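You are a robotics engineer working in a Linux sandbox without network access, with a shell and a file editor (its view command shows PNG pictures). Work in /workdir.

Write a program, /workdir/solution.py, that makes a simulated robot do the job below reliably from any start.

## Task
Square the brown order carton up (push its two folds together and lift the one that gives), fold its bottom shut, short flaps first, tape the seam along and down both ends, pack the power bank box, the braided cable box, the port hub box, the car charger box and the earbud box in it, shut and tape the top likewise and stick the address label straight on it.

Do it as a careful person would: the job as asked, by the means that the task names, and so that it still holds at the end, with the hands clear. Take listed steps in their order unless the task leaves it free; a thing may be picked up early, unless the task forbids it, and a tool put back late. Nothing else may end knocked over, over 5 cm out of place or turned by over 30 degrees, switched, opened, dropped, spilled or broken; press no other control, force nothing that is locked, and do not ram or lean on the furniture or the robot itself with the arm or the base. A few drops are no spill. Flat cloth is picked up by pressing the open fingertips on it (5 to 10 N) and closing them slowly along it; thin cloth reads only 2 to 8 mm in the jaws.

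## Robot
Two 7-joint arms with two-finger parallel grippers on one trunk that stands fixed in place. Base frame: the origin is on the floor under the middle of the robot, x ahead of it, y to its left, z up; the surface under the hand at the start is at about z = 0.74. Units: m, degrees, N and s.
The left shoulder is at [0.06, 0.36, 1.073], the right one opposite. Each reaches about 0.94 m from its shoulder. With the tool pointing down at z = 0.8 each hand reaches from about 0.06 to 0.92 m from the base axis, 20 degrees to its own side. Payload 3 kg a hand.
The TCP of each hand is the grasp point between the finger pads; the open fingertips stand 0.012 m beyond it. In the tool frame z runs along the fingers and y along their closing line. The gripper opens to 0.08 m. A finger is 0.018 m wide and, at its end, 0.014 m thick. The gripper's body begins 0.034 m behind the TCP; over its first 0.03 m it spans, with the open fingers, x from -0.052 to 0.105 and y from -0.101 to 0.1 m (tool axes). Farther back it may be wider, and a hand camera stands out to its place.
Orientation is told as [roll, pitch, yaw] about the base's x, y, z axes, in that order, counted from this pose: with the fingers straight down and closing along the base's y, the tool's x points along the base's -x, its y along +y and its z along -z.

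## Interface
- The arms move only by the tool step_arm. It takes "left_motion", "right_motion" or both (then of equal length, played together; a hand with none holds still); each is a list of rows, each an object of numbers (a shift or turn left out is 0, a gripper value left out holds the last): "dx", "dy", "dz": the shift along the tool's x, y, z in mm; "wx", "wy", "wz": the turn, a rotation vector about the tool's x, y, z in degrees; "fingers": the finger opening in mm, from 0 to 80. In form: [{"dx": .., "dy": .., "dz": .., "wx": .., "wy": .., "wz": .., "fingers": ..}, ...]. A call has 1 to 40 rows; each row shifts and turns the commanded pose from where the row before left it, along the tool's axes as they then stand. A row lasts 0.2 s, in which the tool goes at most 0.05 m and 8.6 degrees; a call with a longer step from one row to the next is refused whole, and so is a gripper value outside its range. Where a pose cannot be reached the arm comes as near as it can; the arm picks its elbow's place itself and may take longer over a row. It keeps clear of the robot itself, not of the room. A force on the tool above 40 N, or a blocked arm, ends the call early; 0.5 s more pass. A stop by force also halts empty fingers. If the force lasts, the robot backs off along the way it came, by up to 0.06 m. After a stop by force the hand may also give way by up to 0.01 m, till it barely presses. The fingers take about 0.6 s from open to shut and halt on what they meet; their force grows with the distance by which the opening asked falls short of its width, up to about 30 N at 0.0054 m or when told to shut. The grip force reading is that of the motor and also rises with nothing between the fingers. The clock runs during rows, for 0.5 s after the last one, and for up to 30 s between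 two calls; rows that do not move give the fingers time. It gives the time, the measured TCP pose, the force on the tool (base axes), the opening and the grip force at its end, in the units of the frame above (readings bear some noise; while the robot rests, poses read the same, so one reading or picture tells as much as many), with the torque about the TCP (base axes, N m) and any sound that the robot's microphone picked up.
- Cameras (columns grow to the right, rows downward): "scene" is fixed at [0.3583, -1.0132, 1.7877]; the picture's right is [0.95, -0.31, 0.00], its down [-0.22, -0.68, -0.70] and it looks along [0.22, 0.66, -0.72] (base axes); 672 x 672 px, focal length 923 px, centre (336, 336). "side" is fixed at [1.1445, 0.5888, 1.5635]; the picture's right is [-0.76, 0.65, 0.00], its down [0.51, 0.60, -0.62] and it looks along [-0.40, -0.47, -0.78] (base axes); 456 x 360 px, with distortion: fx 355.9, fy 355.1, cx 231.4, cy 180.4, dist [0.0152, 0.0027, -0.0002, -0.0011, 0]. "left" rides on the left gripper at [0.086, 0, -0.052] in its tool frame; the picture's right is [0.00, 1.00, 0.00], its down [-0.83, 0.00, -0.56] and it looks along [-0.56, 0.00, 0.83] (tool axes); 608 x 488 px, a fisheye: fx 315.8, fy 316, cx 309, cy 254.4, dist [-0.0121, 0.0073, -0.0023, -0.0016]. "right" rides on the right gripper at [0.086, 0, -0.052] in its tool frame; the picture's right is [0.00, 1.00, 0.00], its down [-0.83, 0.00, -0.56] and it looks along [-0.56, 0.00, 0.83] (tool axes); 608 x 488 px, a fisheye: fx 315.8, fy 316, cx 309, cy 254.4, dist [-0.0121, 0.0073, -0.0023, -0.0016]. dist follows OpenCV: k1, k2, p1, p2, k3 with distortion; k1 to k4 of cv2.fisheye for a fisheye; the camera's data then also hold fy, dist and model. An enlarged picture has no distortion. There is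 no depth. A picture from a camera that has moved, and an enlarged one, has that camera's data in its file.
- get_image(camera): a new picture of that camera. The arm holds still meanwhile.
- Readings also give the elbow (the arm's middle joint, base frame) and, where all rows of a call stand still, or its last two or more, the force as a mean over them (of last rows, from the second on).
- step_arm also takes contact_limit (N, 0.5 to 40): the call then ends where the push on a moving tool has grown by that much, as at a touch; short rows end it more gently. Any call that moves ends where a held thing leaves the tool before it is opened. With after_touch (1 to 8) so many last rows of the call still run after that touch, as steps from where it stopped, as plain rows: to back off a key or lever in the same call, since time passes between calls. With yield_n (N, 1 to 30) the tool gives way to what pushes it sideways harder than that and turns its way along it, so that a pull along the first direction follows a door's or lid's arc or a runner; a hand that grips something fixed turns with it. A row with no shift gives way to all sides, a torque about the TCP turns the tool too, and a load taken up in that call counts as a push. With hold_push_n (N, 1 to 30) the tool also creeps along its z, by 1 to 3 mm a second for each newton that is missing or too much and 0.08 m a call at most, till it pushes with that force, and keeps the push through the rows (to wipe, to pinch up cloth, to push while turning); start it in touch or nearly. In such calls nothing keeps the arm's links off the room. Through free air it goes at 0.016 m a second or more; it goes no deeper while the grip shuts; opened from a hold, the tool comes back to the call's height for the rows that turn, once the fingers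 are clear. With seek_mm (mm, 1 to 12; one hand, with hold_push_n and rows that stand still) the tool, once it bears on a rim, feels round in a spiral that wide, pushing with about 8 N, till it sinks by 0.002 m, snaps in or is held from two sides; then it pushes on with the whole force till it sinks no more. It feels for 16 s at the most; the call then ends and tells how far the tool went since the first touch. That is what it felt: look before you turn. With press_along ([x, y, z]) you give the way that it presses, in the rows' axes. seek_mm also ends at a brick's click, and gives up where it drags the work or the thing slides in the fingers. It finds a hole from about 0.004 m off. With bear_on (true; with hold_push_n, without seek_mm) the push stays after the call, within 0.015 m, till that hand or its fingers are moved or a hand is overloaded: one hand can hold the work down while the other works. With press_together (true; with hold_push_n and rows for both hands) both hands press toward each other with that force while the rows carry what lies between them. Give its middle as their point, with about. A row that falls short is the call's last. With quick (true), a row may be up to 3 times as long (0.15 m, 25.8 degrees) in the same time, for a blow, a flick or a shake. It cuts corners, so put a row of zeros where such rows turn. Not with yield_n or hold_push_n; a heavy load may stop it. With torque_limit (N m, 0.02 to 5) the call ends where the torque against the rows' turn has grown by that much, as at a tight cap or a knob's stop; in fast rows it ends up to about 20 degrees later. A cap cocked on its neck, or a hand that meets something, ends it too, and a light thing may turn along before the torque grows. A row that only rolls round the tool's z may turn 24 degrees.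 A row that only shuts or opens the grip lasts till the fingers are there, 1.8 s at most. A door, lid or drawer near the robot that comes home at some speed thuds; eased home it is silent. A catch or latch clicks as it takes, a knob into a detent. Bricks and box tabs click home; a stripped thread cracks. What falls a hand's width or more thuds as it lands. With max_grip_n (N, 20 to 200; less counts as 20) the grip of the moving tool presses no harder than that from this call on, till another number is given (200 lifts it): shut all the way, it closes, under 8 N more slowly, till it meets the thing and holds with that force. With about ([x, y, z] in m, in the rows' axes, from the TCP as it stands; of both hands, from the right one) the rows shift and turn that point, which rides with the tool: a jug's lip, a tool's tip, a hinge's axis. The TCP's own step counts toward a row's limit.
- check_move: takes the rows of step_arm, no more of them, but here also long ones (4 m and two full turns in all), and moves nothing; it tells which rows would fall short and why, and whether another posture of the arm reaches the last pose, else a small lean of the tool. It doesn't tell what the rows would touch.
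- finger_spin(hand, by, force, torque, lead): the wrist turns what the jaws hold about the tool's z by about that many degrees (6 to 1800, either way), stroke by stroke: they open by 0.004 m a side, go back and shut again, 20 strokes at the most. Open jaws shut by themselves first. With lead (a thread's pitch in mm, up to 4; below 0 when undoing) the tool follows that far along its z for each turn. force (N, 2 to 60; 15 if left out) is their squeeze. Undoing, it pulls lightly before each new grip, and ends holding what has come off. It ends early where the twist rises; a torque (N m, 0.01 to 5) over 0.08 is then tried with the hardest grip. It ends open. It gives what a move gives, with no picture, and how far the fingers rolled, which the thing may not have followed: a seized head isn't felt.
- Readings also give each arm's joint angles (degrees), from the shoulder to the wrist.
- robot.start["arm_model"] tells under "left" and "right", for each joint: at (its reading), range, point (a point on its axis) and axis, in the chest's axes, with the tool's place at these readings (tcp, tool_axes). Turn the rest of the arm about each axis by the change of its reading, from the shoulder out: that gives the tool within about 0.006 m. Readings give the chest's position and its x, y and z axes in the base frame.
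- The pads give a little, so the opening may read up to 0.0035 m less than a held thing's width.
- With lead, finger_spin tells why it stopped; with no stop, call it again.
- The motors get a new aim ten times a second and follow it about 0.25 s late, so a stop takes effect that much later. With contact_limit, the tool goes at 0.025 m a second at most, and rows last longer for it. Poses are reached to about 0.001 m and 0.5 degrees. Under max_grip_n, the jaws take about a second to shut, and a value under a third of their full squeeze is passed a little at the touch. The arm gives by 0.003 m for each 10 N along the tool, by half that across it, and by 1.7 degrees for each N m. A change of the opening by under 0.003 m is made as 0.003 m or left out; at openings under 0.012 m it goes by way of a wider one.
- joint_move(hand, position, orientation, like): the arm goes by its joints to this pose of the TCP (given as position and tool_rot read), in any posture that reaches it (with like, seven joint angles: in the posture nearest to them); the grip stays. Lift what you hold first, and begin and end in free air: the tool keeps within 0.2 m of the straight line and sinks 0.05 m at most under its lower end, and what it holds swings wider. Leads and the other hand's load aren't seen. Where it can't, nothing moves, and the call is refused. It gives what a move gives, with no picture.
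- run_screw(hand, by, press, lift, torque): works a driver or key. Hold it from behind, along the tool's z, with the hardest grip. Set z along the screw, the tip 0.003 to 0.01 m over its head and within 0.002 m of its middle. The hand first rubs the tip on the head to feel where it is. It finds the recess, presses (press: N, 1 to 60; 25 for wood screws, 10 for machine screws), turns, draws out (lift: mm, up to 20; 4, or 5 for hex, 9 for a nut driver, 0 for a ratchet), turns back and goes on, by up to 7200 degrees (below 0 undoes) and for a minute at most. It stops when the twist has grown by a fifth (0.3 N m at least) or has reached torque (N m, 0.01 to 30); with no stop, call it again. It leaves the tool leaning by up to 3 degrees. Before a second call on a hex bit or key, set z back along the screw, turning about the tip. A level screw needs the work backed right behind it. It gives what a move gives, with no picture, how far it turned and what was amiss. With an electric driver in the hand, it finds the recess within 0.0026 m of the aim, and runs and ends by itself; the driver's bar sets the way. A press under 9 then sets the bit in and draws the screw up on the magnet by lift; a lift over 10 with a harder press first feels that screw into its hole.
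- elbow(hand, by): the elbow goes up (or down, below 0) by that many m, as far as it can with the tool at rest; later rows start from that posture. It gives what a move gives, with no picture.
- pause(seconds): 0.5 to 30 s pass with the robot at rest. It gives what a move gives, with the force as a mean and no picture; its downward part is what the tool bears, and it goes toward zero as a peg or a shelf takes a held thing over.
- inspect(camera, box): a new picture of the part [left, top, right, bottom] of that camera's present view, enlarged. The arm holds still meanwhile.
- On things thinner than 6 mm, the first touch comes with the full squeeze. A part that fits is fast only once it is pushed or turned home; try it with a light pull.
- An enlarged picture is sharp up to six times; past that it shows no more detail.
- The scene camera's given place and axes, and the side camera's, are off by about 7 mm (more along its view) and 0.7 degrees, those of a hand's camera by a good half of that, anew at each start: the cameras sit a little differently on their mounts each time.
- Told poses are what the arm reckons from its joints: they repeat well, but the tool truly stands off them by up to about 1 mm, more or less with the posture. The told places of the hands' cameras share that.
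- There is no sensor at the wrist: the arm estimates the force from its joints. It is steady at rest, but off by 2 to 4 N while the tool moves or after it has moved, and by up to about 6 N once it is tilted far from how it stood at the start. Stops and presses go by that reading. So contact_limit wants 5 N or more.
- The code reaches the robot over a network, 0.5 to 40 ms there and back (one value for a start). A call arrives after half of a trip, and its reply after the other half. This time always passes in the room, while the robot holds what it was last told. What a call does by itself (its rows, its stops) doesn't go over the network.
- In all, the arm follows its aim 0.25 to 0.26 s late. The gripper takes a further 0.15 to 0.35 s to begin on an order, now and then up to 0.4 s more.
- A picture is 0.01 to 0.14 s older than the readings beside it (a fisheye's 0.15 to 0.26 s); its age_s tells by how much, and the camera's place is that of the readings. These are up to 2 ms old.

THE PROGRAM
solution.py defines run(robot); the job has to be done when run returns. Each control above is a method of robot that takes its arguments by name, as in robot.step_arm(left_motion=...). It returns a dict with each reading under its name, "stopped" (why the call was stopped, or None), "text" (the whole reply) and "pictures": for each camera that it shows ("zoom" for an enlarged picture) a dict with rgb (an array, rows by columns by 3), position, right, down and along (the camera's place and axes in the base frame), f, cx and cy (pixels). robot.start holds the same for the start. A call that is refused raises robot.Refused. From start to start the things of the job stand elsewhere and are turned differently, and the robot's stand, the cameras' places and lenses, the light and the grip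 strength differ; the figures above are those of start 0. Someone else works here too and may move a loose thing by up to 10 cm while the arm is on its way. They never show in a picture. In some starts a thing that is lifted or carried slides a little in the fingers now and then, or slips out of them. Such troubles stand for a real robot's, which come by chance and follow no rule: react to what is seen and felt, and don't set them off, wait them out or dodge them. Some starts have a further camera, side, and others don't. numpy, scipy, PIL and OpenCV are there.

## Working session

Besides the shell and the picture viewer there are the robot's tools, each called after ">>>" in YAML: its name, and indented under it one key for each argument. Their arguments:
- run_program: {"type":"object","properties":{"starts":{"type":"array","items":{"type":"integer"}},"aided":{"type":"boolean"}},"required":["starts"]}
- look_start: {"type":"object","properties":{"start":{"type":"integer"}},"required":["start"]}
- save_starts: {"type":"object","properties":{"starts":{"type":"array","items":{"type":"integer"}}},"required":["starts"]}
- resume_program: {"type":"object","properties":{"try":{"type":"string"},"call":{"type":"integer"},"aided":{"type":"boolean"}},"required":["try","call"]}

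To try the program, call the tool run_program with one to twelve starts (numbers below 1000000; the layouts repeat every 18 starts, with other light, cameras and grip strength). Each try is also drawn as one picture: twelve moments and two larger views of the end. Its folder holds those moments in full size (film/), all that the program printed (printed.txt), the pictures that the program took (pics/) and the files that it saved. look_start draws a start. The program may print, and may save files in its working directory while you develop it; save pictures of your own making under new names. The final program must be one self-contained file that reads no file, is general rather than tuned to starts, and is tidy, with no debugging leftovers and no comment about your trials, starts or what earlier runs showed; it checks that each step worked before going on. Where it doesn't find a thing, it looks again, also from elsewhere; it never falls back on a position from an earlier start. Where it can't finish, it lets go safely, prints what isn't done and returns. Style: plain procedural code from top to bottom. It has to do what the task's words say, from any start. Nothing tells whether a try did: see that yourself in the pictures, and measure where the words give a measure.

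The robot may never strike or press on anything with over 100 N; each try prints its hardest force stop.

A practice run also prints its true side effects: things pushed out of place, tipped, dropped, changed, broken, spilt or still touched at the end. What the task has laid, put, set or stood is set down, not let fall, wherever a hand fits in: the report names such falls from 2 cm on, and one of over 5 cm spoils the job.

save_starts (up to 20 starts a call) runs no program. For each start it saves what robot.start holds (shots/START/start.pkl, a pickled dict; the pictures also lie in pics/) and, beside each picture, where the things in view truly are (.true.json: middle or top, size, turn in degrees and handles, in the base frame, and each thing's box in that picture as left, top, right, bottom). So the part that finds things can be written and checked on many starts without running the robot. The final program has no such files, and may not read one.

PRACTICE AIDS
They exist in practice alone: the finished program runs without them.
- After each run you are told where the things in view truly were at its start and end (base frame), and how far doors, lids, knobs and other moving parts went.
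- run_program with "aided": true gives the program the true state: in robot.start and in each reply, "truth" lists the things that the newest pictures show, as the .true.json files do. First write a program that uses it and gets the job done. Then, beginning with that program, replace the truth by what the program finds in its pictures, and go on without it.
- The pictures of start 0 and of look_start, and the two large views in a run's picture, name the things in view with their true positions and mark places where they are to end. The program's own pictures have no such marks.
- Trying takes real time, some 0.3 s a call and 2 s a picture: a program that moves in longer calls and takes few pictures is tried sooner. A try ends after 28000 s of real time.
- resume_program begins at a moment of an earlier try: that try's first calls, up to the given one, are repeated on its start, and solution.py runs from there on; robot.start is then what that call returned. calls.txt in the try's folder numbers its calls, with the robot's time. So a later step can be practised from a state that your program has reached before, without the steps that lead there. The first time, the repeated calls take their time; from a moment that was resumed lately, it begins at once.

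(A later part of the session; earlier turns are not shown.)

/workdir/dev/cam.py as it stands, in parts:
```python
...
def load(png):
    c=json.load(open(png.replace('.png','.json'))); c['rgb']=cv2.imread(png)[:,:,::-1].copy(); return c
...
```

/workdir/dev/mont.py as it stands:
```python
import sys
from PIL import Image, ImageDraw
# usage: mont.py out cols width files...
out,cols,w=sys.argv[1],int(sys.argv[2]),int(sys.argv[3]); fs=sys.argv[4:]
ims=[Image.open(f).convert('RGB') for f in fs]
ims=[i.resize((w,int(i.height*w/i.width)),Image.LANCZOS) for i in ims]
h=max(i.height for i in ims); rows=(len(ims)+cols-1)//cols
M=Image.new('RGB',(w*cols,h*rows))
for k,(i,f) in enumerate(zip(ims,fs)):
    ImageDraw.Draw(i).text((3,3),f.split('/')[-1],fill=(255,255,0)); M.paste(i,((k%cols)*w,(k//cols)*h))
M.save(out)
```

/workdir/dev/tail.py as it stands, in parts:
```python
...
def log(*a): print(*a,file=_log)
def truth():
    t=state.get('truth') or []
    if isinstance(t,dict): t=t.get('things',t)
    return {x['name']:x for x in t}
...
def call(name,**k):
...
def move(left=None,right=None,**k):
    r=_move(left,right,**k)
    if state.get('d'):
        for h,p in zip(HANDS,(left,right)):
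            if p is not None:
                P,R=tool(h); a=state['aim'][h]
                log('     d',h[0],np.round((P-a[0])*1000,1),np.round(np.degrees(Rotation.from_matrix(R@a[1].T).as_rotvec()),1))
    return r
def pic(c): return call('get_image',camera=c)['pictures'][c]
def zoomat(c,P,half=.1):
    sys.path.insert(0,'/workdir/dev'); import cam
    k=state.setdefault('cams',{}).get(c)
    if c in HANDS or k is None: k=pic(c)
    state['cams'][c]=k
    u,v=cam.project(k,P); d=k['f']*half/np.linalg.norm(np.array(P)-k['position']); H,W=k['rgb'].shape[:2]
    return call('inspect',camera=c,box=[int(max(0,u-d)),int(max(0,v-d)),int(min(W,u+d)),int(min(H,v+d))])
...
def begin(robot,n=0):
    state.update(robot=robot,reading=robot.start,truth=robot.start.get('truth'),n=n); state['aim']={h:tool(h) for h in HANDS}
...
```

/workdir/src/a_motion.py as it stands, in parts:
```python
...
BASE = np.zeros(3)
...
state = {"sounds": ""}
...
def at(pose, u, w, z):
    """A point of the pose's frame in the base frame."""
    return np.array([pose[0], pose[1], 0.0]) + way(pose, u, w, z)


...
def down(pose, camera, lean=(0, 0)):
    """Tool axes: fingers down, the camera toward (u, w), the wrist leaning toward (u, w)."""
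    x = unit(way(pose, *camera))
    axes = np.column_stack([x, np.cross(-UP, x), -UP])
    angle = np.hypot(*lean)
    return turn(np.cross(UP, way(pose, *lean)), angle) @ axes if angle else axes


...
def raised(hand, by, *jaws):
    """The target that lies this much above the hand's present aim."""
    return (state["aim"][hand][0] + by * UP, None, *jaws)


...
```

```bash
cd /workdir && cat src/d_pack.py dev/tail.py dev/e1.py; cat dev/mk.sh dev/lg.sh dev/last.sh dev/cam.py
```

```text
# ---------------------------------------------------------------- turning the carton over

def clamp_targets(carton, z, over, lean, squeeze):
    """Both hands' targets on the long walls of the carton, turned over by this angle between them."""
    pair = []
    for side in (1, -1):
        out = way(carton, 0, side)
        axes = turn(way(carton, 0, 1), over) @ down(carton, (0, side), (0, side * lean))
        clear = WIDTH / 2 + BOARD - squeeze + 0.009 * abs(out @ axes[:, 0])
        pair.append((at(carton, 0, 0, z) + clear * out - TIP * axes[:, 2], axes, 80))
    return pair


def turn_over(carton):
    """Take the carton between both hands, turn it over and set it down on its taped bottom."""
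    low, squeeze = RIM_ON_FLAPS - DEPTH + 0.022, 0.006
    start = clamp_targets(carton, low, 0, 45, -0.02)
    move(above(start[0], 0.16), above(start[1], 0.16))
    move(*start, step=0.03)
    settle()
    move(*clamp_targets(carton, low, 0, 45, squeeze), step=0.005)
    near = np.array([0.62, 0.0, -15.0])
    path = [(carton, low + 0.03, 0, 45), (near, 0.96, 0, 60), (near, 0.96, 0, 75)]
    path += [(near, 0.96, over, 90) for over in range(0, 181, 20)]
    path += [(near, 0.96, 180, 105), (PACK, 0.86, 180, 114)]
    move_both([clamp_targets(*point, squeeze) for point in path], step=0.015, angle=6)
    move(*clamp_targets(PACK, RIM_ON_BOTTOM - 0.023, 180, 114, squeeze), step=0.005)
    move(*clamp_targets(PACK, RIM_ON_BOTTOM - 0.023, 180, 114, -0.03), step=0.01)
    move([raised("left", 0.12), (at(PACK, 0, 0.22, 1.02), down(PACK, (-1, 0))), home("left")],
         [raised("right", 0.12), (at(PACK, 0, -0.22, 1.02), down(PACK, (-1, 0))), home("right")])


# ---------------------------------------------------------------- packing

FLOOR = TABLE + 0.007  # the inside of the bottom
ROOM = 0.024  # inside the carton the hand can go this far from the middle toward an end
CARRY = 0.99
HUB_SPOT = np.array([0.86, -0.185])  # here the hand has room between the carton and the feeder


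def lean_to_reach(hand, position, heading):
    """The least lean of the wrist against the heading with which the hand gets to this position."""
    for lean in range(15, 40, 5):
        if in_reach(hand, position, down((0, 0, heading), (1, 0), (-lean, 0))):
            return lean
    return 40


def drag_box(box, height, goal):
    """Slide a box along the table under the right hand's shut fingertips."""
    start = at(box, 0, 0, TABLE + height)
    lean = lean_to_reach("right", start, 0)
    axes = down(BASE, (0, -1), (-lean, 10))
    touch = start - TIP * axes[:, 2] + 0.014 * sin(lean) * UP + [0.014, 0, 0.002], axes, 0
    move(right=[(np.array([0.75, -0.25, CARRY]), axes, 0), above(touch, 0.07), above(touch, 0.008)])
    press("right", -UP, 6, 0.02)
    move(right=(state["aim"]["right"][0] + [*(goal - box[:2]), 0], None), step=0.008)
    move(right=[raised("right", 0.03), (np.array([0.78, -0.25, 0.95]), None)])


def take_box(hand, box, size):
    """Grip a box across its width and lift it; tell the lean of the wrist and the height of the grip."""
    height = max(0.018, size[2] - 0.011)
    lean = lean_to_reach(hand, at(box, 0, 0, TABLE + 0.08), box[2])
    grip = at(box, 0, 0, TABLE + height), down(box, (1, 0), (-lean, 0)), size[1] * 1000 + 18
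    clear = np.array([min(box[0], 0.78), box[1] + np.sign(box[1]) * 0.05, 0.92])
    move_one(hand, [(clear + 0.07 * UP, *grip[1:]), (clear, None), above(grip, 0.05)])
    settle(hand)
    move_one(hand, grip, step=0.012)
    fingers(**{hand: 0})
    move_one(hand, [raised(hand, 0.06), (clear, None), (clear + 0.07 * UP, None)], step=0.025)
    return lean, height


def inside(hand, carton, u, z, lean):
    """The target inside the carton for a hand that closes along the carton's length."""
    side = 1 if hand == "left" else -1
    w = side * (0.063 * sin(lean) - 0.0265 * cos(lean))
    return at(carton, u, w, z), down(carton, (0, side), (0, -side * lean))


def lay_box(hand, carton, u, level, size, lean, height):
    """Set the held box down on what lies at this level, and let go."""
    z = level + height
    move_one(hand, [inside(hand, carton, u, CARRY, lean), inside(hand, carton, u, max(z + 0.03, 0.83), lean)], step=0.025)
    settle(hand)
    move_one(hand, inside(hand, carton, u, z + 0.01, lean), step=0.005, touch=8) or \
        move_one(hand, inside(hand, carton, u, z - 0.008, lean), step=0.002, touch=6)
    log('   gap',tool(hand)[0][2]-z)
    move_one(hand, (None, None, size[1] * 1000 + 12))
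    call("pause", seconds=0.5)
    move_one(hand, raised(hand, 0.035), step=0.02)


def push_box(hand, carton, end, face, top, lean):
    """Get behind the box just laid and push it with the back of a finger until its side is at face."""
    z, jaws = top + 0.002, np.clip(face - ROOM - 0.014, 0, 0.04)
    move_one(hand, (*inside(hand, carton, -end * ROOM, z + 0.025, lean), 0))
    call("pause", seconds=0.5)
    move_one(hand, inside(hand, carton, -end * ROOM, z, lean), step=0.008)
    move_one(hand, inside(hand, carton, end * (face - jaws - 0.014), z, lean), step=0.008)
    move_one(hand, [(None, None, mm) for mm in np.linspace(0, jaws * 2000, 6)])
    call("pause", seconds=0.5)
    move_one(hand, inside(hand, carton, 0, z + 0.02, lean), step=0.02)


def backstop(carton):
    """The right hand's target with a finger behind the carton's near end."""
    axes = down(carton, (0, -1), (0, -60))
    return at(carton, -LENGTH / 2 - 0.06, -WIDTH / 2 + 0.008, TABLE + 0.05) - TIP * axes[:, 2], axes, 80


def leave_carton(hand, carton, lean):
    move_one(hand, [inside(hand, carton, 0, CARRY, lean), home(hand)])


def slide_carton(carton):
    """Take the carton by its two short flaps and slide it to the place of work."""
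    def targets(pose, z, out):
        return ((at(pose, -LENGTH / 2 - 0.002 - out, 0.02, z), down(pose, (0, 1), (0, 0))),
                (at(pose, LENGTH / 2 + 0.002 + out / 2, -0.04, z), down(pose, (0, -1), (0, -22))))

    z = RIM_ON_BOTTOM + 0.066
    start = targets(carton, z, 0.027)
    move(above(start[0], 0.07, 80), above(start[1], 0.07, 80))
    move(above(start[0], -0.015), start[1], step=0.02)
    move(*targets(carton, z, 0), step=0.01)
    fingers(left=0, right=0)
    move_both([targets(carton + (WORK - carton) * part, z + 0.002, 0) for part in (0.25, 0.5, 0.75, 1)], step=0.01)
    fingers(left=60, right=30)
    move(raised("left", 0.07), raised("right", 0.07))

# ================= dev
import os, sys, time, json, pickle
np.set_printoptions(precision=4,suppress=True,linewidth=200)
_log=open('log.txt','a',buffering=1)
def log(*a): print(*a,file=_log)
def truth():
    t=state.get('truth') or []
    if isinstance(t,dict): t=t.get('things',t)
    return {x['name']:x for x in t}
def ang():
    T=truth(); o={}
    for n,t in T.items():
        if 'now' in t: o[n.split()[3][0]+n.split()[4][0].upper()]=round(t['now'])
    c=T.get('brown order carton inside')
    return ' '.join(f'{k}={v}' for k,v in sorted(o.items()) if v and k not in('bW','rW'))+(f" I={c['top']} y{c['yaw']}" if c else '')
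_call=call
def call(name,**k):
    r=_call(name,**k); state['n']=state.get('n',0)+1
    if 'truth' in r: state['truth']=r['truth']
    if 'left_position' in r and name not in('get_image','inspect'):
        f=sys._getframe(1)
        while f.f_code.co_name in('move','move_both','move_one','fingers','call'): f=f.f_back
        hs=[h for h in HANDS if h+'_motion' in k or k.get('hand')==h]
        s=f"#{state['n']} {f.f_code.co_name[:10]}:{f.f_lineno} t{r['t']:.0f} "
        for h in HANDS:
            F=r[h+'_ft_force']
            if h in hs or np.linalg.norm(F)>6:
                s+=f"{h[0].upper()}({F[0]:.0f},{F[1]:.0f},{F[2]:.0f})w{r[h+'_width']*1000:.0f} "
                if state.get('q') and h in hs: s+=f"{np.round(r[h+'_position'],3)} q{[int(x) for x in r[h+'_joint angles']]} "
        ex=[l for l in r['text'].split('\n') if not l.startswith(('left_','right_','t:','chest')) and 'joints allow' not in l]
        log(s+ang(),*( [str(ex)[:300]] if ex else []))
    return r
_move=move
def move(left=None,right=None,**k):
    r=_move(left,right,**k)
    if state.get('d'):
        for h,p in zip(HANDS,(left,right)):
            if p is not None:
                P,R=tool(h); a=state['aim'][h]
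                log('     d',h[0],np.round((P-a[0])*1000,1),np.round(np.degrees(Rotation.from_matrix(R@a[1].T).as_rotvec()),1))
    return r
def pic(c): return call('get_image',camera=c)['pictures'][c]
def zoomat(c,P,half=.1):
    sys.path.insert(0,'/workdir/dev'); import cam
    k=state.setdefault('cams',{}).get(c)
    if c in HANDS or k is None: k=pic(c)
    state['cams'][c]=k
    u,v=cam.project(k,P); d=k['f']*half/np.linalg.norm(np.array(P)-k['position']); H,W=k['rgb'].shape[:2]
    return call('inspect',camera=c,box=[int(max(0,u-d)),int(max(0,v-d)),int(min(W,u+d)),int(min(H,v+d))])
def T(name):
    for c in('scene','side','left','right'):
        pic(c)
        if name in truth(): return truth()[name]
    raise Failed('no truth '+name)
def t_carton():
    t=T('brown order carton inside'); c=np.array([*t['top'][:2],wrap(t['yaw']+30,180)-30]); log('  carton',c,ang()); return c
def t_gun():
    move(right=(np.array([.64,-.42,1.0]),down((0,0,0),(0,-1)),45))
    for c in('right','scene','side'):
        pic(c); t=truth().get('red tape gun')
        if t: break
    t=t or state.get('gun'); log('gun',t); state['gun']=t
    return shifted([*t['centre'][:2],t['yaw']],-.0442,-.0172)
def first_half(robot):
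    begin(robot); state['gun']=truth().get('red tape gun')
    t=truth()['brown order carton']; flat=np.array([*t['centre'][:2],t['yaw']])
    lying=open_tube(flat); a=t_spread()
    t=truth().get('brown order carton back wall')
    if t: lying=shifted([*t['centre'][:2],lying[2]],-WIDTH*cos(a),0)
    place=stand_tube(lying,a); a=t_spread()
    square_tube(place,a); rim=RIM_ON_FLAPS
    splay_long_flaps(t_carton(),rim)
    crease_short_flaps(t_carton(),rim,-10)
    fold_long_flaps(t_carton(),rim)
    shut_and_tape(rim)
def shut_and_tape(rim):
    t_carton=globals()['t_carton'] if rim>.9 else t_pack
    g=t_gun(); c=t_carton(); hold_shut(c,rim)
    take_gun(g); tape_seam(t_carton(),rim); log(state['roller']); put_gun_back(g)
def t_spread():
    for c in('scene','side','left','right'):
        pic(c)
        for n in('left wall','right wall','back wall'):
            t=truth().get('brown order carton '+n)
            if t: return 180-t['now'] if n=='back wall' else t['now']
def begin(robot,n=0):
    state.update(robot=robot,reading=robot.start,truth=robot.start.get('truth'),n=n); state['aim']={h:tool(h) for h in HANDS}
def run(robot):
    try: main(robot)
    except Failed as e: log('FAILED',e); pic('scene')
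def t_box(name):
    t=T(name+' box'); return np.array([*t['centre'][:2],wrap(t['yaw'],180)]),t['size']
def t_pack():
    for c in('scene','side','left','right'):
        pic(c); t=truth().get('brown order carton')
        if t: c=shifted([*t['centre'][:2],wrap(t['yaw']+15,180)-15],-.002,.091); log('  carton',c,ang()); return c
def where(*names):
    pic('scene'); t=truth()
    log('   ',[(n,np.round(local(state['c'],t[n+' box']['centre']),3).tolist(),t[n+' box']['yaw'],t[n+' box']['tilt']) for n in('power bank','braided cable','port hub','car charger','earbud') if n+' box' in t])
def pack_all(first=0):
    c=state['c']=t_pack()
    for name,hand,u,level,end,face in(('power bank','left',-ROOM,0,-1,.071),('braided cable','left',ROOM,0,1,.078),('port hub','right',ROOM,0,1,.027),('car charger','left',-.018,-.002,0,0),('earbud','left',-.013,.034,0,0))[first:]:
        b,size=t_box(name)
        if hand=='right': drag_box(b,size[2],HUB_SPOT); b,size=t_box(name); log(b)
        lean,height=take_box(hand,b,size)
        lay_box(hand,c,u,FLOOR+level,size,lean,height)
        if end<0:
            stop=backstop(c); aside=(stop[0]+way(c,-.02,-.08,.04),*stop[1:])
            move(right=[above(aside,.08),aside]); move(right=stop,step=.02)
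        if end: push_box(hand,c,end,face,FLOOR+size[2],lean)
        if end<0: move(right=[aside,above(aside,.08),home('right')])
        pic(hand); t=truth(); log([(n,t[n].get('centre'),t[n].get('tilt'),t[n].get('yaw')) for n in(name+' box','brown order carton') if n in t])
        leave_carton(hand,c,lean); c=state['c']=t_pack()
def main(robot):
    begin(robot,249); rim=RIM_ON_BOTTOM; state['gun']=dict(centre=[.646,-.404],yaw=92)
    slide_carton(t_pack())
    state['q']=1
    move(left=(at(WORK,-.16,.02,1.0),down(WORK,(-1,0))))
    crease_short_flaps(t_pack(),rim,-28)
    fold_long_flaps(t_pack(),rim)
    shut_and_tape(rim)
    move(home('left'),home('right')); zoomat('scene',at(WORK,0,0,.85),.2)
cd /workdir; cat src/*.py dev/tail.py dev/e1.py > solution.py; python3 -m pyflakes solution.py 2>/dev/null | grep -v 'imported but\|redefinition'; python3 -c "import ast;ast.parse(open('solution.py').read())"
sh /workdir/dev/last.sh | sed 's/ I=.*y-\?[0-9.]*//; s/[bflr]B=90 \?//g; s/lW=88//; s/  */ /g' | cut -c1-${1:-260}
R=$(ls -d /workdir/runs/* | tail -1)
if [ "$1" = p ]; then shift; N=${1:-6}; python3 /workdir/dev/mont.py /workdir/v/a.png ${2:-3} ${3:-500} $(ls $R/pics/*.png | grep -v /000_ | tail -$N); else cat $R/log.txt; fi
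import numpy as np, cv2, json
def load(png):
    c=json.load(open(png.replace('.png','.json'))); c['rgb']=cv2.imread(png)[:,:,::-1].copy(); return c
def basis(c):
    M=np.column_stack([c['right'],c['down'],c['along']]).astype(float); u,_,v=np.linalg.svd(M); return u@v
def project(c,P):
    P=np.asarray(P,float); q=(P-np.array(c['position']))@basis(c); m=c.get('model')
    if m=='fisheye':
        r=np.hypot(q[...,0],q[...,1])+1e-12; t=np.arctan2(r,q[...,2]); k=c['dist']; t2=t*t
        s=t*(1+t2*(k[0]+t2*(k[1]+t2*(k[2]+t2*k[3]))))/r; x,y=q[...,0]*s,q[...,1]*s
    else:
        x,y=q[...,0]/q[...,2],q[...,1]/q[...,2]
        if m:
            k=c['dist']; r2=x*x+y*y; s=1+r2*(k[0]+r2*(k[1]+r2*k[4]))
            x,y=x*s+2*k[2]*x*y+k[3]*(r2+2*x*x),y*s+k[2]*(r2+2*y*y)+2*k[3]*x*y
    return np.stack([c['cx']+c['f']*x,c['cy']+c.get('fy',c['f'])*y],-1)
def ray(c,uv):
    uv=np.asarray(uv,float); x=(uv[...,0]-c['cx'])/c['f']; y=(uv[...,1]-c['cy'])/c.get('fy',c['f']); m=c.get('model')
    if m=='fisheye':
        d=np.hypot(x,y)+1e-12; t=d.copy(); k=c['dist']
        for _ in range(8):
            t2=t*t; t=d/(1+t2*(k[0]+t2*(k[1]+t2*(k[2]+t2*k[3]))))
        q=np.stack([x/d*np.sin(t),y/d*np.sin(t),np.cos(t)],-1)
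    else: q=np.stack([x,y,np.ones_like(x)],-1)
    q=q@basis(c).T; return q/np.linalg.norm(q,axis=-1,keepdims=True)
def onz(c,uv,z):
    r=ray(c,uv); p=np.array(c['position']); return p+r*((z-p[2])/r[...,2])[...,None]
def ortho(c,x0,x1,y0,y1,z,res):
    X,Y=np.meshgrid(np.arange(x1,x0,-res),np.arange(y1,y0,-res),indexing='ij')
    uv=project(c,np.stack([X,Y,np.full_like(X,z)],-1)).astype(np.float32)
    return cv2.remap(c['rgb'],uv[...,0]-.5,uv[...,1]-.5,cv2.INTER_LINEAR)
```

```bash
cd /workdir && ls runs/075_start11 runs/075_start11/pics | tail -40; sh dev/lg.sh 200 | tail -75
```

```text
runs/075_start11:
calls.txt
film
film.png
log.txt
pics
printed.txt
solution.py

runs/075_start11/pics:
293_scene.json
293_scene.png
302_scene.json
302_scene.png
308_scene.json
308_scene.png
320_right.json
320_right.png
321_scene.json
321_scene.png
322_scene.json
322_scene.png
337_scene.json
337_scene.png
392_scene.json
392_scene.png
393_zoom.json
393_zoom.png
#270 fold_long_:371 t590 R(-1,-1,7)w0 [ 0.664 -0.074 0.859] q[4, 33, 18, 112, 112, 28, -147] bT=-36 fT=90 lT=90 rT=90
#271 fold_long_:372 t592 L(-1,3,-1)w0 [0.758 0.13 0.881] q[-3, 68, 21, 47, 29, 89, 61] R(-0,1,6)w0 bT=-36 fT=90 lT=90 rT=90
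#272 fold_long_:373 t599 L(0,6,4)w0 [ 0.676 -0.013 0.862] q[2, 57, 24, 74, 35, 68, 60] R(-0,0,6)w0 bT=87 fT=90 lT=90 rT=90
#273 fold_long_:374 t610 R(-0,0,6)w0 bT=87 fT=90 lT=90 rT=90
#274 fold_long_:375 t613 L(-0,1,-1)w0 [0.647 0.039 0.965] q[5, 24, 22, 106, 10, 41, 33] R(0,0,1)w0 [ 0.603 -0.259 0.975] q[17, 7, -7, 124, 1, 48, -50] bT=51 fT=53 lT=89 rT=89
#275 t_gun:703 t615 R(-0,1,1)w45 [ 0.639 -0.42 1. ] q[5, 10, -11, 116, 2, 53, -98] bT=51 fT=53 lT=89 rT=89
gun {'name': 'red tape gun', 'centre': [0.646, -0.404, 0.769], 'size': [0.307, 0.125, 0.058], 'yaw': 92.0, 'tilt': 0, 'foot_top_z': [0.74, 0.798], 'handles': [[0.667, -0.497, 0.769]]}
 carton [ 0.6712 -0.045 -31. ] bT=51 fT=53 lT=89 rT=89
#279 hold_shut:382 t617 L(1,1,0)w80 [0.594 0.001 0.947] q[14, 19, 19, 120, -17, 21, 15] bT=51 fT=53 lT=89 rT=89
#280 hold_shut:383 t619 L(0,1,9)w79 [0.595 0. 0.873] q[19, 27, 13, 120, -23, 13, 21] bT=75 fT=75 lT=89 rT=89
#281 press:182 t619 L(-1,1,10)w79 [0.595 0. 0.871] q[19, 28, 12, 120, -24, 13, 21] bT=78 fT=77 lT=89 rT=89
#282 press:182 t620 L(-1,1,10)w79 [0.595 0.001 0.868] q[19, 28, 12, 120, -24, 12, 21] bT=80 fT=80 lT=90 rT=90
#283 press:182 t621 L(-2,-0,10)w79 [0.595 0. 0.865] q[19, 28, 12, 119, -24, 12, 21] bT=83 fT=83 lT=90 rT=90
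#284 press:182 t622 L(-2,1,11)w78 [0.595 0. 0.862] q[20, 29, 11, 119, -24, 12, 21] bT=86 fT=86 lT=90 rT=90
#285 press:182 t622 L(-0,1,12)w78 [0.595 0. 0.86 ] q[20, 29, 11, 119, -24, 11, 21] bT=88 fT=88 lT=90 rT=90
#286 press:182 t623 L(0,2,13)w78 [0.595 0. 0.859] q[20, 29, 11, 119, -25, 11, 22] bT=90 fT=90 lT=90 rT=90
#287 press:182 t624 L(-3,3,17)w78 [0.595 0. 0.859] q[20, 29, 11, 119, -25, 11, 22] bT=90 fT=90 lT=90 rT=90
#288 press:182 t624 L(-4,3,19)w78 [0.595 0. 0.859] q[20, 29, 11, 119, -25, 11, 22] bT=90 fT=90 lT=90 rT=90
#289 take_gun:415 t625 L(-4,4,20)w78 R(-2,1,1)w45 [ 0.663 -0.447 0.902] q[11, 23, -17, 115, -11, 41, -87] bT=90 fT=90 rT=90
#290 take_gun:416 t627 L(-2,2,18)w78 R(-10,2,7)w45 [ 0.663 -0.447 0.782] q[8, 37, -15, 113, -11, 28, -85] bT=90 fT=90 rT=90
#291 take_gun:417 t630 L(-5,4,20)w78 R(-1,2,3)w22 [ 0.663 -0.447 0.782] q[8, 37, -15, 113, -11, 28, -85] bT=90 fT=90 rT=90
#292 take_gun:419 t632 L(-4,3,20)w78 R(-1,2,-4)w22 [ 0.664 -0.448 0.98 ] q[9, 16, -15, 112, -14, 50, -88] bT=90 fT=90 rT=90
 carton [ 0.6712 -0.045 -31. ] bT=90 fT=90 rT=90
#294 tape_seam:505 t640 L(-2,4,20)w78 R(-1,-2,-4)w22 [ 0.85 -0.211 1.056] q[-2, 44, 0, 79, 105, 75, 48] bT=90 fT=90 rT=90
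#295 tape_seam:505 t642 L(-2,3,19)w78 R(-2,-1,-5)w22 [ 0.883 -0.195 1.036] q[-3, 50, 7, 76, 121, 69, 56] bT=90 fT=90 rT=90
#296 roll:436 t644 L(-2,3,20)w78 R(-1,-1,-6)w22 [ 0.905 -0.207 0.924] q[-2, 65, 7, 64, 122, 67, 67] bT=90 fT=90 rT=90
#297 roll:436 t645 L(-2,4,20)w78 R(3,-3,-3)w24 [ 0.895 -0.203 0.927] q[-3, 61, 9, 70, 123, 65, 73] bT=90 fT=90 rT=90 ['heard: rip']
#298 roll:436 t648 L(-2,3,19)w78 R(3,-3,-5)w24 [ 0.896 -0.204 0.951] q[-2, 58, 8, 72, 124, 64, 76] bT=90 fT=90 rT=90 ['heard: snap, rip']
#299 roll:436 t651 L(-2,3,20)w78 R(-2,0,-6)w22 [ 0.895 -0.201 0.99 ] q[-3, 53, 9, 75, 124, 60, 83] bT=90 fT=90 rT=90 ['heard: rip, rip']
#300 roll:436 t654 L(-2,3,20)w78 R(-1,0,-4)w22 [ 0.894 -0.201 0.99 ] q[-3, 55, 8, 74, 123, 65, 68] bT=90 fT=90 rT=90
#301 roll:436 t659 L(-2,3,19)w78 R(-2,-0,-3)w22 [ 0.815 -0.154 1.06 ] q[-1, 37, 7, 94, 124, 72, 41] bT=90 fT=90 rT=90
#302 press:182 t660 L(-2,3,20)w78 R(-2,1,-4)w22 [ 0.816 -0.153 1.058] q[-1, 38, 7, 94, 124, 72, 41] bT=90 fT=90 rT=90
#303 press:182 t660 L(-2,3,20)w78 R(-3,0,-4)w22 [ 0.815 -0.154 1.055] q[-1, 38, 7, 94, 124, 72, 40] bT=90 fT=90 rT=90
#304 press:182 t661 L(-2,3,20)w78 R(-2,0,-4)w22 [ 0.816 -0.154 1.052] q[-1, 38, 7, 94, 124, 72, 40] bT=90 fT=90 rT=90
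#305 press:182 t662 L(-2,3,19)w78 R(-3,-0,-4)w22 [ 0.816 -0.153 1.049] q[-1, 38, 7, 94, 124, 72, 40] bT=90 fT=90 rT=90
#306 press:182 t662 L(-2,3,20)w78 R(-2,-0,-5)w22 [ 0.815 -0.153 1.046] q[-1, 39, 7, 94, 124, 72, 40] bT=90 fT=90 rT=90
#307 press:182 t663 L(-1,3,19)w78 R(-2,-0,-4)w22 [ 0.816 -0.154 1.042] q[-1, 39, 7, 94, 124, 73, 40] bT=90 fT=90 rT=90
#308 press:182 t664 L(-1,3,19)w78 R(-2,-1,-1)w22 [ 0.816 -0.154 1.041] q[-1, 39, 7, 94, 124, 73, 39] bT=90 fT=90 rT=90
#309 press:182 t665 L(-1,3,19)w78 R(-1,-2,3)w22 [ 0.816 -0.154 1.04 ] q[-1, 39, 7, 94, 124, 73, 39] bT=90 fT=90 rT=90
#310 press:182 t665 L(-1,3,18)w78 R(-1,-2,6)w22 [ 0.816 -0.154 1.04 ] q[-1, 39, 7, 94, 124, 73, 39] bT=90 fT=90 rT=90
#311 roll:436 t667 L(-1,2,18)w78 R(-1,0,6)w22 [ 0.769 -0.123 1.04 ] q[-1, 33, 10, 104, 127, 74, 34] bT=90 fT=90 rT=90 ['heard: rip']
#312 tape_top:463 t671 L(-1,3,1)w80 [0.687 0.041 0.863] q[-20, 65, 57, 82, -19, 60, -92] R(-0,-2,7)w22 bT=90 fT=90 lT=90 rT=90
#313 press:182 t672 L(-0,3,-0)w80 [0.688 0.041 0.86 ] q[-20, 66, 57, 82, -19, 60, -92] R(-0,-1,8)w22 bT=90 fT=90 lT=90 rT=90
#314 press:182 t672 L(-1,3,5)w79 [0.688 0.041 0.86 ] q[-20, 66, 57, 82, -19, 59, -92] R(-0,-1,7)w22 bT=90 fT=90 lT=90 rT=90
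#315 press:182 t673 L(-3,4,10)w79 [0.688 0.041 0.86 ] q[-20, 66, 57, 82, -19, 59, -92] R(-0,-1,7)w22 bT=90 fT=90 lT=90 rT=90
#316 press:182 t674 L(-5,5,16)w79 [0.688 0.042 0.86 ] q[-20, 66, 57, 82, -19, 59, -92] R(0,-1,7)w22 bT=90 fT=90 lT=90 rT=90
#317 press:182 t674 L(-6,5,19)w79 [0.688 0.042 0.86 ] q[-20, 66, 57, 82, -19, 59, -92] R(-0,-1,7)w22 bT=90 fT=90 lT=90 rT=90
#318 roll:436 t682 L(-6,5,19)w79 R(0,-0,6)w22 [0.532 0.018 1.045] q[7, 11, 20, 139, 143, 78, -5] bT=90 fT=90 lT=90 rT=90 ['heard: rip, rip, rip, rip, rip']
#319 roll:436 t690 L(-5,5,19)w79 R(-4,2,-4)w22 [0.401 0.096 0.944] q[19, 19, 23, 144, 147, 77, -63] bT=90 fT=90 lT=90 rT=90
#320 roll:436 t694 L(-5,4,19)w79 R(-4,-0,-2)w22 [0.38 0.108 0.892] q[25, 25, 19, 142, 148, 76, -82] bT=90 fT=90 lT=90 rT=90 ['heard: rip']
#321 press:182 t694 L(-3,3,18)w79 R(-7,1,-3)w22 [0.382 0.108 0.892] q[25, 25, 19, 142, 147, 76, -82] bT=90 fT=90 lT=90 rT=90
#322 press:182 t695 L(-1,2,18)w79 R(-8,2,-2)w22 [0.382 0.108 0.892] q[25, 25, 19, 142, 147, 76, -81] bT=90 fT=90 lT=90 rT=90
#323 press:182 t696 L(-0,2,18)w79 R(-10,2,-2)w22 [0.382 0.107 0.892] q[25, 26, 19, 142, 147, 76, -81] bT=90 fT=90 lT=90 rT=90
#324 roll:436 t699 L(1,1,18)w79 R(-9,5,-5)w23 [0.387 0.106 0.855] q[25, 32, 17, 139, 145, 79, -84] bT=90 fT=90 lT=90 rT=90 ['heard: rip, rip, snap, rip']
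#325 roll:436 t702 L(0,2,18)w79 R(-2,-1,-3)w23 [0.428 0.081 0.935] q[16, 23, 22, 142, 144, 81, -51] bT=90 fT=90 lT=90 rT=90
#326 press:182 t703 L(0,2,18)w79 R(-2,-1,-3)w23 [0.429 0.08 0.935] q[16, 23, 22, 142, 144, 81, -51] bT=90 fT=90 lT=90 rT=90
#327 press:182 t704 L(-0,2,18)w79 R(-1,-2,-4)w23 [0.431 0.079 0.935] q[16, 23, 22, 142, 144, 81, -51] bT=90 fT=90 lT=90 rT=90
#328 press:182 t704 L(0,1,18)w79 R(-1,-1,-3)w23 [0.433 0.078 0.935] q[15, 23, 21, 142, 144, 81, -51] bT=90 fT=90 lT=90 rT=90
#329 press:182 t705 L(0,2,18)w79 R(-1,-1,-4)w23 [0.434 0.077 0.936] q[15, 23, 21, 142, 143, 81, -51] bT=90 fT=90 lT=90 rT=90
#330 press:182 t706 L(0,2,18)w79 R(-3,0,-4)w23 [0.436 0.076 0.935] q[15, 23, 21, 142, 143, 81, -50] bT=90 fT=90 lT=90 rT=90
#331 press:182 t706 L(0,2,18)w79 R(-4,1,-3)w23 [0.437 0.076 0.936] q[15, 23, 21, 142, 143, 81, -50] bT=90 fT=90 lT=90 rT=90
#332 press:182 t707 L(1,2,18)w79 R(-4,2,-3)w23 [0.438 0.075 0.935] q[15, 23, 21, 142, 143, 81, -49] bT=90 fT=90 lT=90 rT=90
#333 roll:436 t708 L(0,2,18)w79 R(-4,0,-4)w23 [0.448 0.068 0.943] q[14, 23, 21, 141, 142, 82, -44] bT=90 fT=90 lT=90 rT=90
#334 roll:436 t709 L(0,1,18)w79 R(-4,2,-5)w23 [0.454 0.064 0.948] q[13, 22, 21, 141, 142, 82, -42] bT=90 fT=90 lT=90 rT=90 ['heard: snap']
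#335 roll:436 t712 L(0,2,18)w79 R(-3,-1,-5)w23 [0.421 0.084 1.064] q[15, 0, 27, 147, 152, 71, -31] bT=90 fT=90 lT=90 rT=90
#336 tape_seam:509 t716 L(0,1,1)w80 [0.551 0.361 1.1 ] q[-69, -25, 62, 125, 24, 69, -19] bT=90 fT=90 rT=90
#337 roll:436 t721 R(-1,-1,-6)w22 [ 0.776 -0.13 1.179] q[0, 21, 10, 102, 125, 65, 45] bT=90 fT=90 lT=90 rT=90
#338 tape_seam:511 t728 R(-1,1,-4)w22 [ 0.66 -0.381 1.079] q[2, 8, -4, 106, 0, 65, -47] bT=90 fT=90 lT=90 rT=90
[0.1838 0.037 0.018 ]
#339 put_gun_ba:493 t731 R(-1,1,-4)w22 [ 0.665 -0.448 0.979] q[0, 15, -4, 112, -17, 50, -85] fT=90 lT=90 rT=90
#340 put_gun_ba:494 t732 R(-1,0,-3)w22 [ 0.665 -0.448 0.814] q[1, 32, -7, 114, -19, 32, -80] bT=90 fT=90 lT=90 rT=90
#341 put_gun_ba:496 t734 R(-2,-1,2)w22 [ 0.664 -0.447 0.783] q[0, 36, -7, 113, -19, 29, -80] fT=90 lT=90 rT=90
#342 put_gun_ba:497 t736 R(0,-1,0)w45 [ 0.664 -0.447 0.783] q[0, 36, -7, 113, -19, 29, -80] fT=90 lT=90 rT=90
#343 put_gun_ba:498 t737 R(-0,2,0)w45 [ 0.664 -0.448 0.932] q[0, 19, -5, 114, -18, 45, -84] fT=90 lT=90 rT=90
#344 main:767 t740 L(-1,1,-2)w80 [0.621 0.34 1.05 ] q[-66, 10, 70, 117, -11, 60, -63] R(0,0,2)w45 [ 0.62 -0.339 1.05 ] q[3, 3, 0, 117, 0, 59, -71] bT=90 fT=90 lT=90 rT=90
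```

```bash
cd /workdir && sh dev/last.sh p 1 1 900
```

```text
(no output)
```

View /workdir/v/a.png

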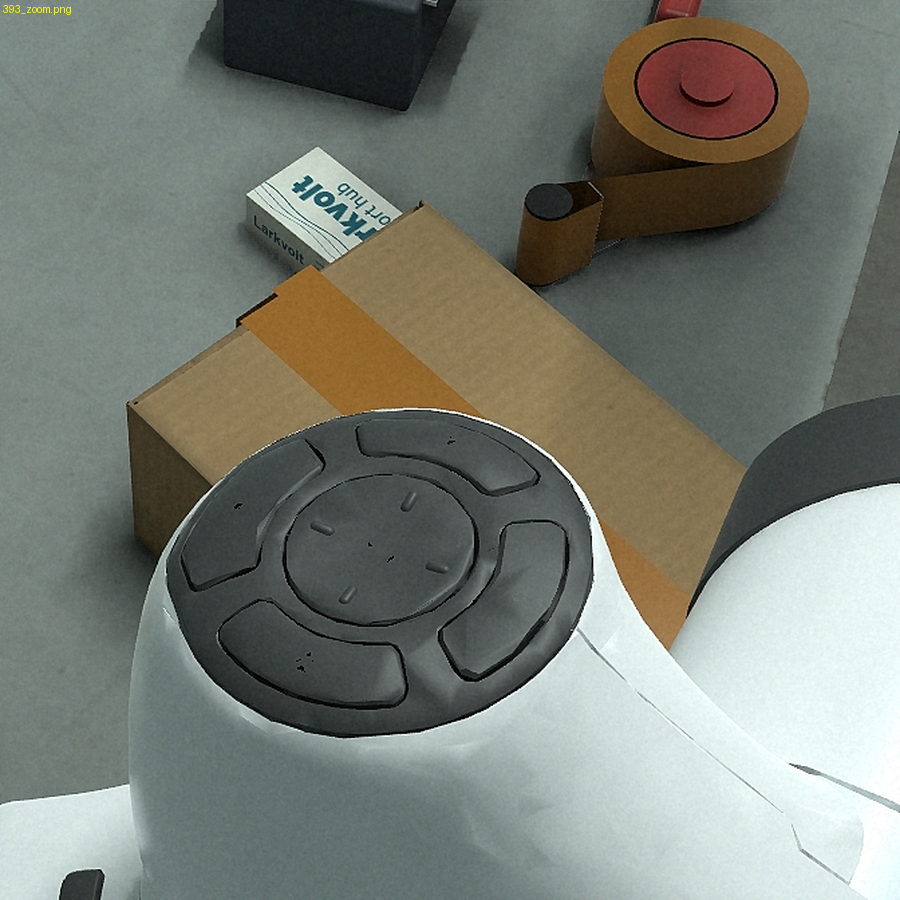

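View /workdir/runs/075_start11/film.png

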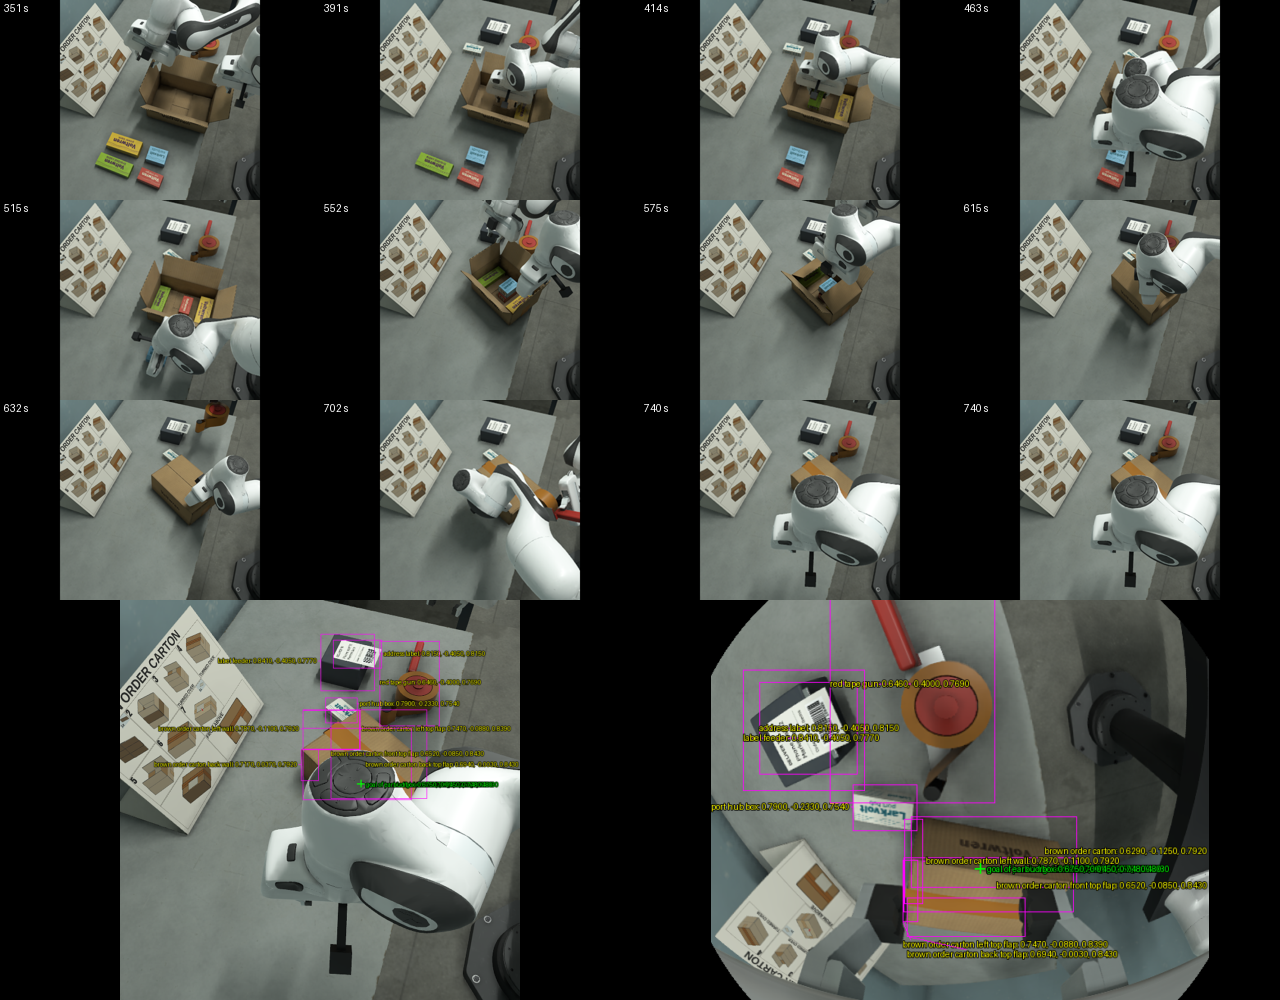

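```bash
cd /workdir && tail -5 runs/075_start11/calls.txt; cat runs/075_start11/printed.txt | tail; grep -n "heard" runs/066_start11/log.txt runs/066_start1/log.txt | cut -c1-60,150-260; cat shots/11/pics/000_scene.true.json | python3 -c "
import json,sys
t=json.load(sys.stdin)
for x in (t['things'] if isinstance(t,dict) else t): print(x)"
```

```text
342 735.9 s step_arm
343 737.2 s step_arm
344 739.8 s step_arm
345 739.8 s get_image
346 739.8 s inspect
runs/066_start11/log.txt:64:#66 roll:401 t193 L(-3,4,18)w78 ]
runs/066_start11/log.txt:65:#67 roll:401 t197 L(-2,3,18)w78  rip, rip']
runs/066_start11/log.txt:77:#79 roll:401 t213 L(-2,3,17)w78 
runs/066_start11/log.txt:84:#86 roll:401 t228 L(-3,5,17)w79 : rip, rip, rip, rip, rip, rip']
runs/066_start11/log.txt:92:#94 press:174 t244 L(-2,4,17)w79: rip']
runs/066_start11/log.txt:96:#98 roll:401 t250 L(3,0,16)w79 Rrip, rip']
runs/066_start11/log.txt:108:#110 roll:401 t261 L(2,1,17)w79: snap']
runs/066_start1/log.txt:64:#66 roll:401 t192 L(-6,-1,21)w79 ]
runs/066_start1/log.txt:65:#67 roll:401 t195 L(-5,-1,20)w79  rip']
runs/066_start1/log.txt:66:#68 roll:401 t197 L(-5,-1,20)w79 ]
runs/066_start1/log.txt:80:#82 press:174 t212 L(-4,-1,20)w79']
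runs/066_start1/log.txt:81:#83 roll:401 t214 L(-4,-1,20)w79 
runs/066_start1/log.txt:88:#90 roll:401 t229 L(-8,2,18)w80 Rip, rip, rip, rip, rip, rip']
runs/066_start1/log.txt:98:#100 press:174 t246 L(-5,-2,18)w8d: rip']
runs/066_start1/log.txt:99:#101 roll:401 t249 L(-0,-2,17)w80: rip, rip']
runs/066_start1/log.txt:110:#112 roll:401 t260 L(-1,-2,17)w8d: snap']
{'name': 'brown order carton', 'centre': [0.73, 0.09, 0.742], 'size': [0.26, 0.101, 0.004], 'yaw': -90.0, 'tilt': 0, 'foot_top_z': [0.74, 0.743], 'box': [273, 361, 394, 484]}
{'name': 'power bank box', 'centre': [0.825, 0.285, 0.758], 'size': [0.135, 0.058, 0.036], 'yaw': 1.0, 'tilt': 0, 'foot_top_z': [0.74, 0.776], 'box': [155, 444, 280, 532]}
{'name': 'brown order carton inside', 'top': [0.685, 0.09, 0.833], 'size': [0.248, 0.168], 'yaw': -90.0}
{'name': 'braided cable box', 'centre': [0.83, 0.372, 0.753], 'size': [0.14, 0.05, 0.026], 'yaw': -1.0, 'tilt': 0, 'foot_top_z': [0.74, 0.766], 'box': [118, 511, 249, 600]}
{'name': 'port hub box', 'centre': [0.81, -0.28, 0.754], 'size': [0.1, 0.052, 0.028], 'yaw': 1.0, 'tilt': 0, 'foot_top_z': [0.74, 0.768], 'box': [341, 147, 411, 197]}
{'name': 'car charger box', 'centre': [0.68, 0.372, 0.758], 'size': [0.088, 0.045, 0.036], 'yaw': -2.0, 'tilt': 0, 'foot_top_z': [0.74, 0.776], 'box': [259, 561, 348, 637]}
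{'name': 'earbud box', 'centre': [0.685, 0.285, 0.759], 'size': [0.075, 0.056, 0.038], 'yaw': 2.0, 'tilt': 0, 'foot_top_z': [0.74, 0.778], 'box': [288, 489, 364, 562]}
{'name': 'address label', 'centre': [0.815, -0.405, 0.815], 'size': [0.076, 0.114, 0.0], 'yaw': -90.0, 'tilt': 0, 'foot_top_z': [0.814, 0.816], 'box': [358, 67, 439, 114]}
{'name': 'brown order carton left bottom flap', 'centre': [0.638, 0.13, 0.749], 'handles': [[0.6, 0.101, 0.75]], 'moves': 'turns', 'axis': [0.0, -1.0, 0.03], 'pivot': [0.683, 0.13, 0.749], 'now': 0.0, 'shut_open': [90.0, 0.0], 'box': [347, 361, 456, 503]}
{'name': 'brown order carton back bottom flap', 'centre': [0.634, -0.09, 0.752], 'handles': [[0.596, -0.132, 0.752]], 'moves': 'turns', 'axis': [0.0, -1.0, 0.0], 'pivot': [0.679, -0.09, 0.752], 'now': 0.0, 'shut_open': [90.0, 0.0], 'box': [395, 222, 503, 379]}
{'name': 'brown order carton right bottom flap', 'centre': [0.638, -0.13, 0.745], 'handles': [[0.6, -0.101, 0.744]], 'moves': 'turns', 'axis': [0.0, 1.0, -0.03], 'pivot': [0.683, -0.13, 0.745], 'now': -0.0, 'shut_open': [90.0, 0.0]}
{'name': 'brown order carton front bottom flap', 'centre': [0.634, 0.09, 0.742], 'handles': [[0.596, 0.132, 0.742]], 'moves': 'turns', 'axis': [0.0, 1.0, 0.0], 'pivot': [0.679, 0.09, 0.742], 'now': 0.0, 'shut_open': [90.0, 0.0], 'box': [350, 350, 469, 505]}
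{'name': 'brown order carton back wall', 'centre': [0.73, -0.09, 0.752], 'moves': 'turns', 'axis': [-1.0, 0.0, 0.0], 'pivot': [0.73, -0.22, 0.75], 'now': 178.0, 'shut_open': [90.0, 0.0], 'box': [322, 203, 446, 361]}
{'name': 'brown order carton left wall', 'centre': [0.73, 0.13, 0.749], 'moves': 'turns', 'axis': [-1.0, 0.0, 0.0], 'pivot': [0.73, 0.04, 0.75], 'now': 2.0, 'shut_open': [90.0, 0.0], 'box': [275, 340, 391, 482]}
{'name': 'brown order carton back top flap', 'centre': [0.826, -0.09, 0.752], 'handles': [[0.864, -0.09, 0.752]], 'moves': 'turns', 'axis': [0.0, 1.0, 0.0], 'pivot': [0.781, -0.09, 0.752], 'now': 0.0, 'shut_open': [90.0, 0.0], 'box': [263, 190, 381, 337]}
{'name': 'red tape gun', 'centre': [0.646, -0.416, 0.769], 'size': [0.307, 0.125, 0.058], 'yaw': 92.0, 'tilt': 0, 'foot_top_z': [0.74, 0.798], 'handles': [[0.667, -0.509, 0.769]], 'box': [438, 63, 538, 204]}
```

```bash
cd /workdir && cat > dev/e1.py <<'E'
def main(robot):
    begin(robot,346); state['q']=1
    c=np.array([.6712,-.045,-31.])
    move(right=(at(c,.27,0,.93),down(c,(1,0),(-20,0)),80)); pic('right')
    move(right=(np.array([.70,-.405,.95]),down(BASE,(-1,0)),80)); pic('right'); log(truth().get('address label'),truth().get('label feeder'))
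    call('inspect',camera='right',box=[150,50,450,350])
    move(right=(np.array([.68,-.405,.86]),down(BASE,(-1,0),(-30,0)),80)); pic('right')
    move(right=raised('right',.15))
    move(left=(at(c,-.2,0,.93),down(c,(-1,0),(-10,0)),80)); pic('left')
    zoomat('scene',[.82,-.405,.8],.09)
E
sh dev/mk.sh
```

```text
(no output)
```

>>> resume_program:
  try: "075_start11"
  call: 346
  aided: true

```text
start 11: the program ran to its end; ended at 742 s after 2 calls; force stops 0; side effects: none; picture: runs/076_start11/film.png
truly, at the start (base frame, m): brown order carton middle [0.73, 0.09, 0.742], turned -90.0 degrees; power bank box middle [0.825, 0.285, 0.758], turned 1.0 degrees; brown order carton inside top [0.685, 0.09, 0.833], turned -90.0 degrees; braided cable box middle [0.83, 0.372, 0.753], turned -1.0 degrees; port hub box middle [0.81, -0.28, 0.754], turned 1.0 degrees; car charger box middle [0.68, 0.372, 0.758], turned -2.0 degrees; earbud box middle [0.685, 0.285, 0.759], turned 2.0 degrees; address label middle [0.815, -0.405, 0.815], turned -90.0 degrees; brown order carton left bottom flap middle [0.638, 0.13, 0.749], turned to 0.0 degrees (shut 90.0, open 0.0); brown order carton back bottom flap middle [0.634, -0.09, 0.752], turned to 0.0 degrees (shut 90.0, open 0.0); brown order carton right bottom flap middle [0.638, -0.13, 0.745], turned to -0.0 degrees (shut 90.0, open 0.0); brown order carton front bottom flap middle [0.634, 0.09, 0.742], turned to 0.0 degrees (shut 90.0, open 0.0); brown order carton back wall middle [0.73, -0.09, 0.752], turned to 178.0 degrees (shut 90.0, open 0.0); brown order carton left wall middle [0.73, 0.13, 0.749], turned to 2.0 degrees (shut 90.0, open 0.0); brown order carton back top flap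 middle [0.826, -0.09, 0.752], turned to 0.0 degrees (shut 90.0, open 0.0); red tape gun middle [0.646, -0.416, 0.769], turned 92.0 degrees
truly, at the end (base frame, m): brown order carton middle [0.629, -0.125, 0.792], turned 150.0 degrees; power bank box middle [0.585, -0.004, 0.765], turned 60.0 degrees; brown order carton inside top [0.675, -0.045, 0.748], turned 150.0 degrees; braided cable box middle [0.757, -0.104, 0.76], turned 60.0 degrees; port hub box middle [0.79, -0.233, 0.754], turned -28.0 degrees; car charger box middle [0.654, -0.048, 0.761], turned 61.0 degrees; earbud box middle [0.657, -0.05, 0.798], turned 61.0 degrees; address label middle [0.815, -0.405, 0.815], turned -90.0 degrees; brown order carton left wall middle [0.787, -0.11, 0.792], turned to 88.4 degrees (shut 90.0, open 0.0); brown order carton left top flap middle [0.747, -0.088, 0.839], turned to 89.9 degrees (shut 90.0, open 0.0); brown order carton left bottom flap middle [0.747, -0.088, 0.745], turned to 89.7 degrees (shut 90.0, open 0.0); label feeder middle [0.841, -0.405, 0.777], turned -90.0 degrees; brown order carton front top flap middle [0.652, -0.085, 0.843], turned to 90.1 degrees (shut 90.0, open 0.0); brown order carton back top flap middle [0.694, -0.003, 0.843], turned to 90.1 degrees (shut 90.0, open 0.0); carton leaflet middle [1.109, 0.0, 0.873], turned -90.0 degrees; brown order carton back wall middle [0.717, 0.037, 0.792], turned to 91.6 degrees (shut 90.0, open 0.0)
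truly, parts that move: brown order carton left bottom flap turns from 90 (shut) to 0 (open) degrees: 0 at the start, 0 to 89.7 on the way, 89.7 at the end; brown order carton back bottom flap turns from 90 (shut) to 0 (open) degrees: 0 at the start, 0 to 90 on the way, 90 at the end; brown order carton right bottom flap turns from 90 (shut) to 0 (open) degrees: -0 at the start, -0 to 89.8 on the way, 89.7 at the end; brown order carton front bottom flap turns from 90 (shut) to 0 (open) degrees: 0 at the start, 0 to 90 on the way, 90 at the end; brown order carton back wall turns from 90 (shut) to 0 (open) degrees: 178 at the start, 91.6 to 178 on the way, 91.6 at the end; brown order carton left wall turns from 90 (shut) to 0 (open) degrees: 2 at the start, 2 to 88.4 on the way, 88.4 at the end; brown order carton back top flap turns from 90 (shut) to 0 (open) degrees: 0 at the start, -36.1 to 90.3 on the way, 90.1 at the end; brown order carton front top flap turns from 90 (shut) to 0 (open) degrees: -30 at the start, -30.1 to 90.3 on the way, 90.1 at the end
```

```bash
cd /workdir && sh dev/lg.sh 300; cat runs/076_start11/calls.txt | tail -3
```

```text
#347 main:762 t742 R(-1,1,-0)w80 [ 0.895 -0.186 0.932] q[13, 73, 3, 26, -18, 68, -128] bT=90 fT=90 lT=90 0.008 m and 2.0 degrees)']
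FAILED a move fell short (out of reach)
346 738.9 s inspect
347 741.7 s step_arm
348 741.7 s get_image
```

```bash
cd /workdir && sed -i 's/at(c,.27,0,.93),down(c,(1,0),(-20,0))/at(c,.2,0,.93),down(c,(1,0),(-10,0))/' dev/e1.py && sh dev/mk.sh
```

```text
(no output)
```

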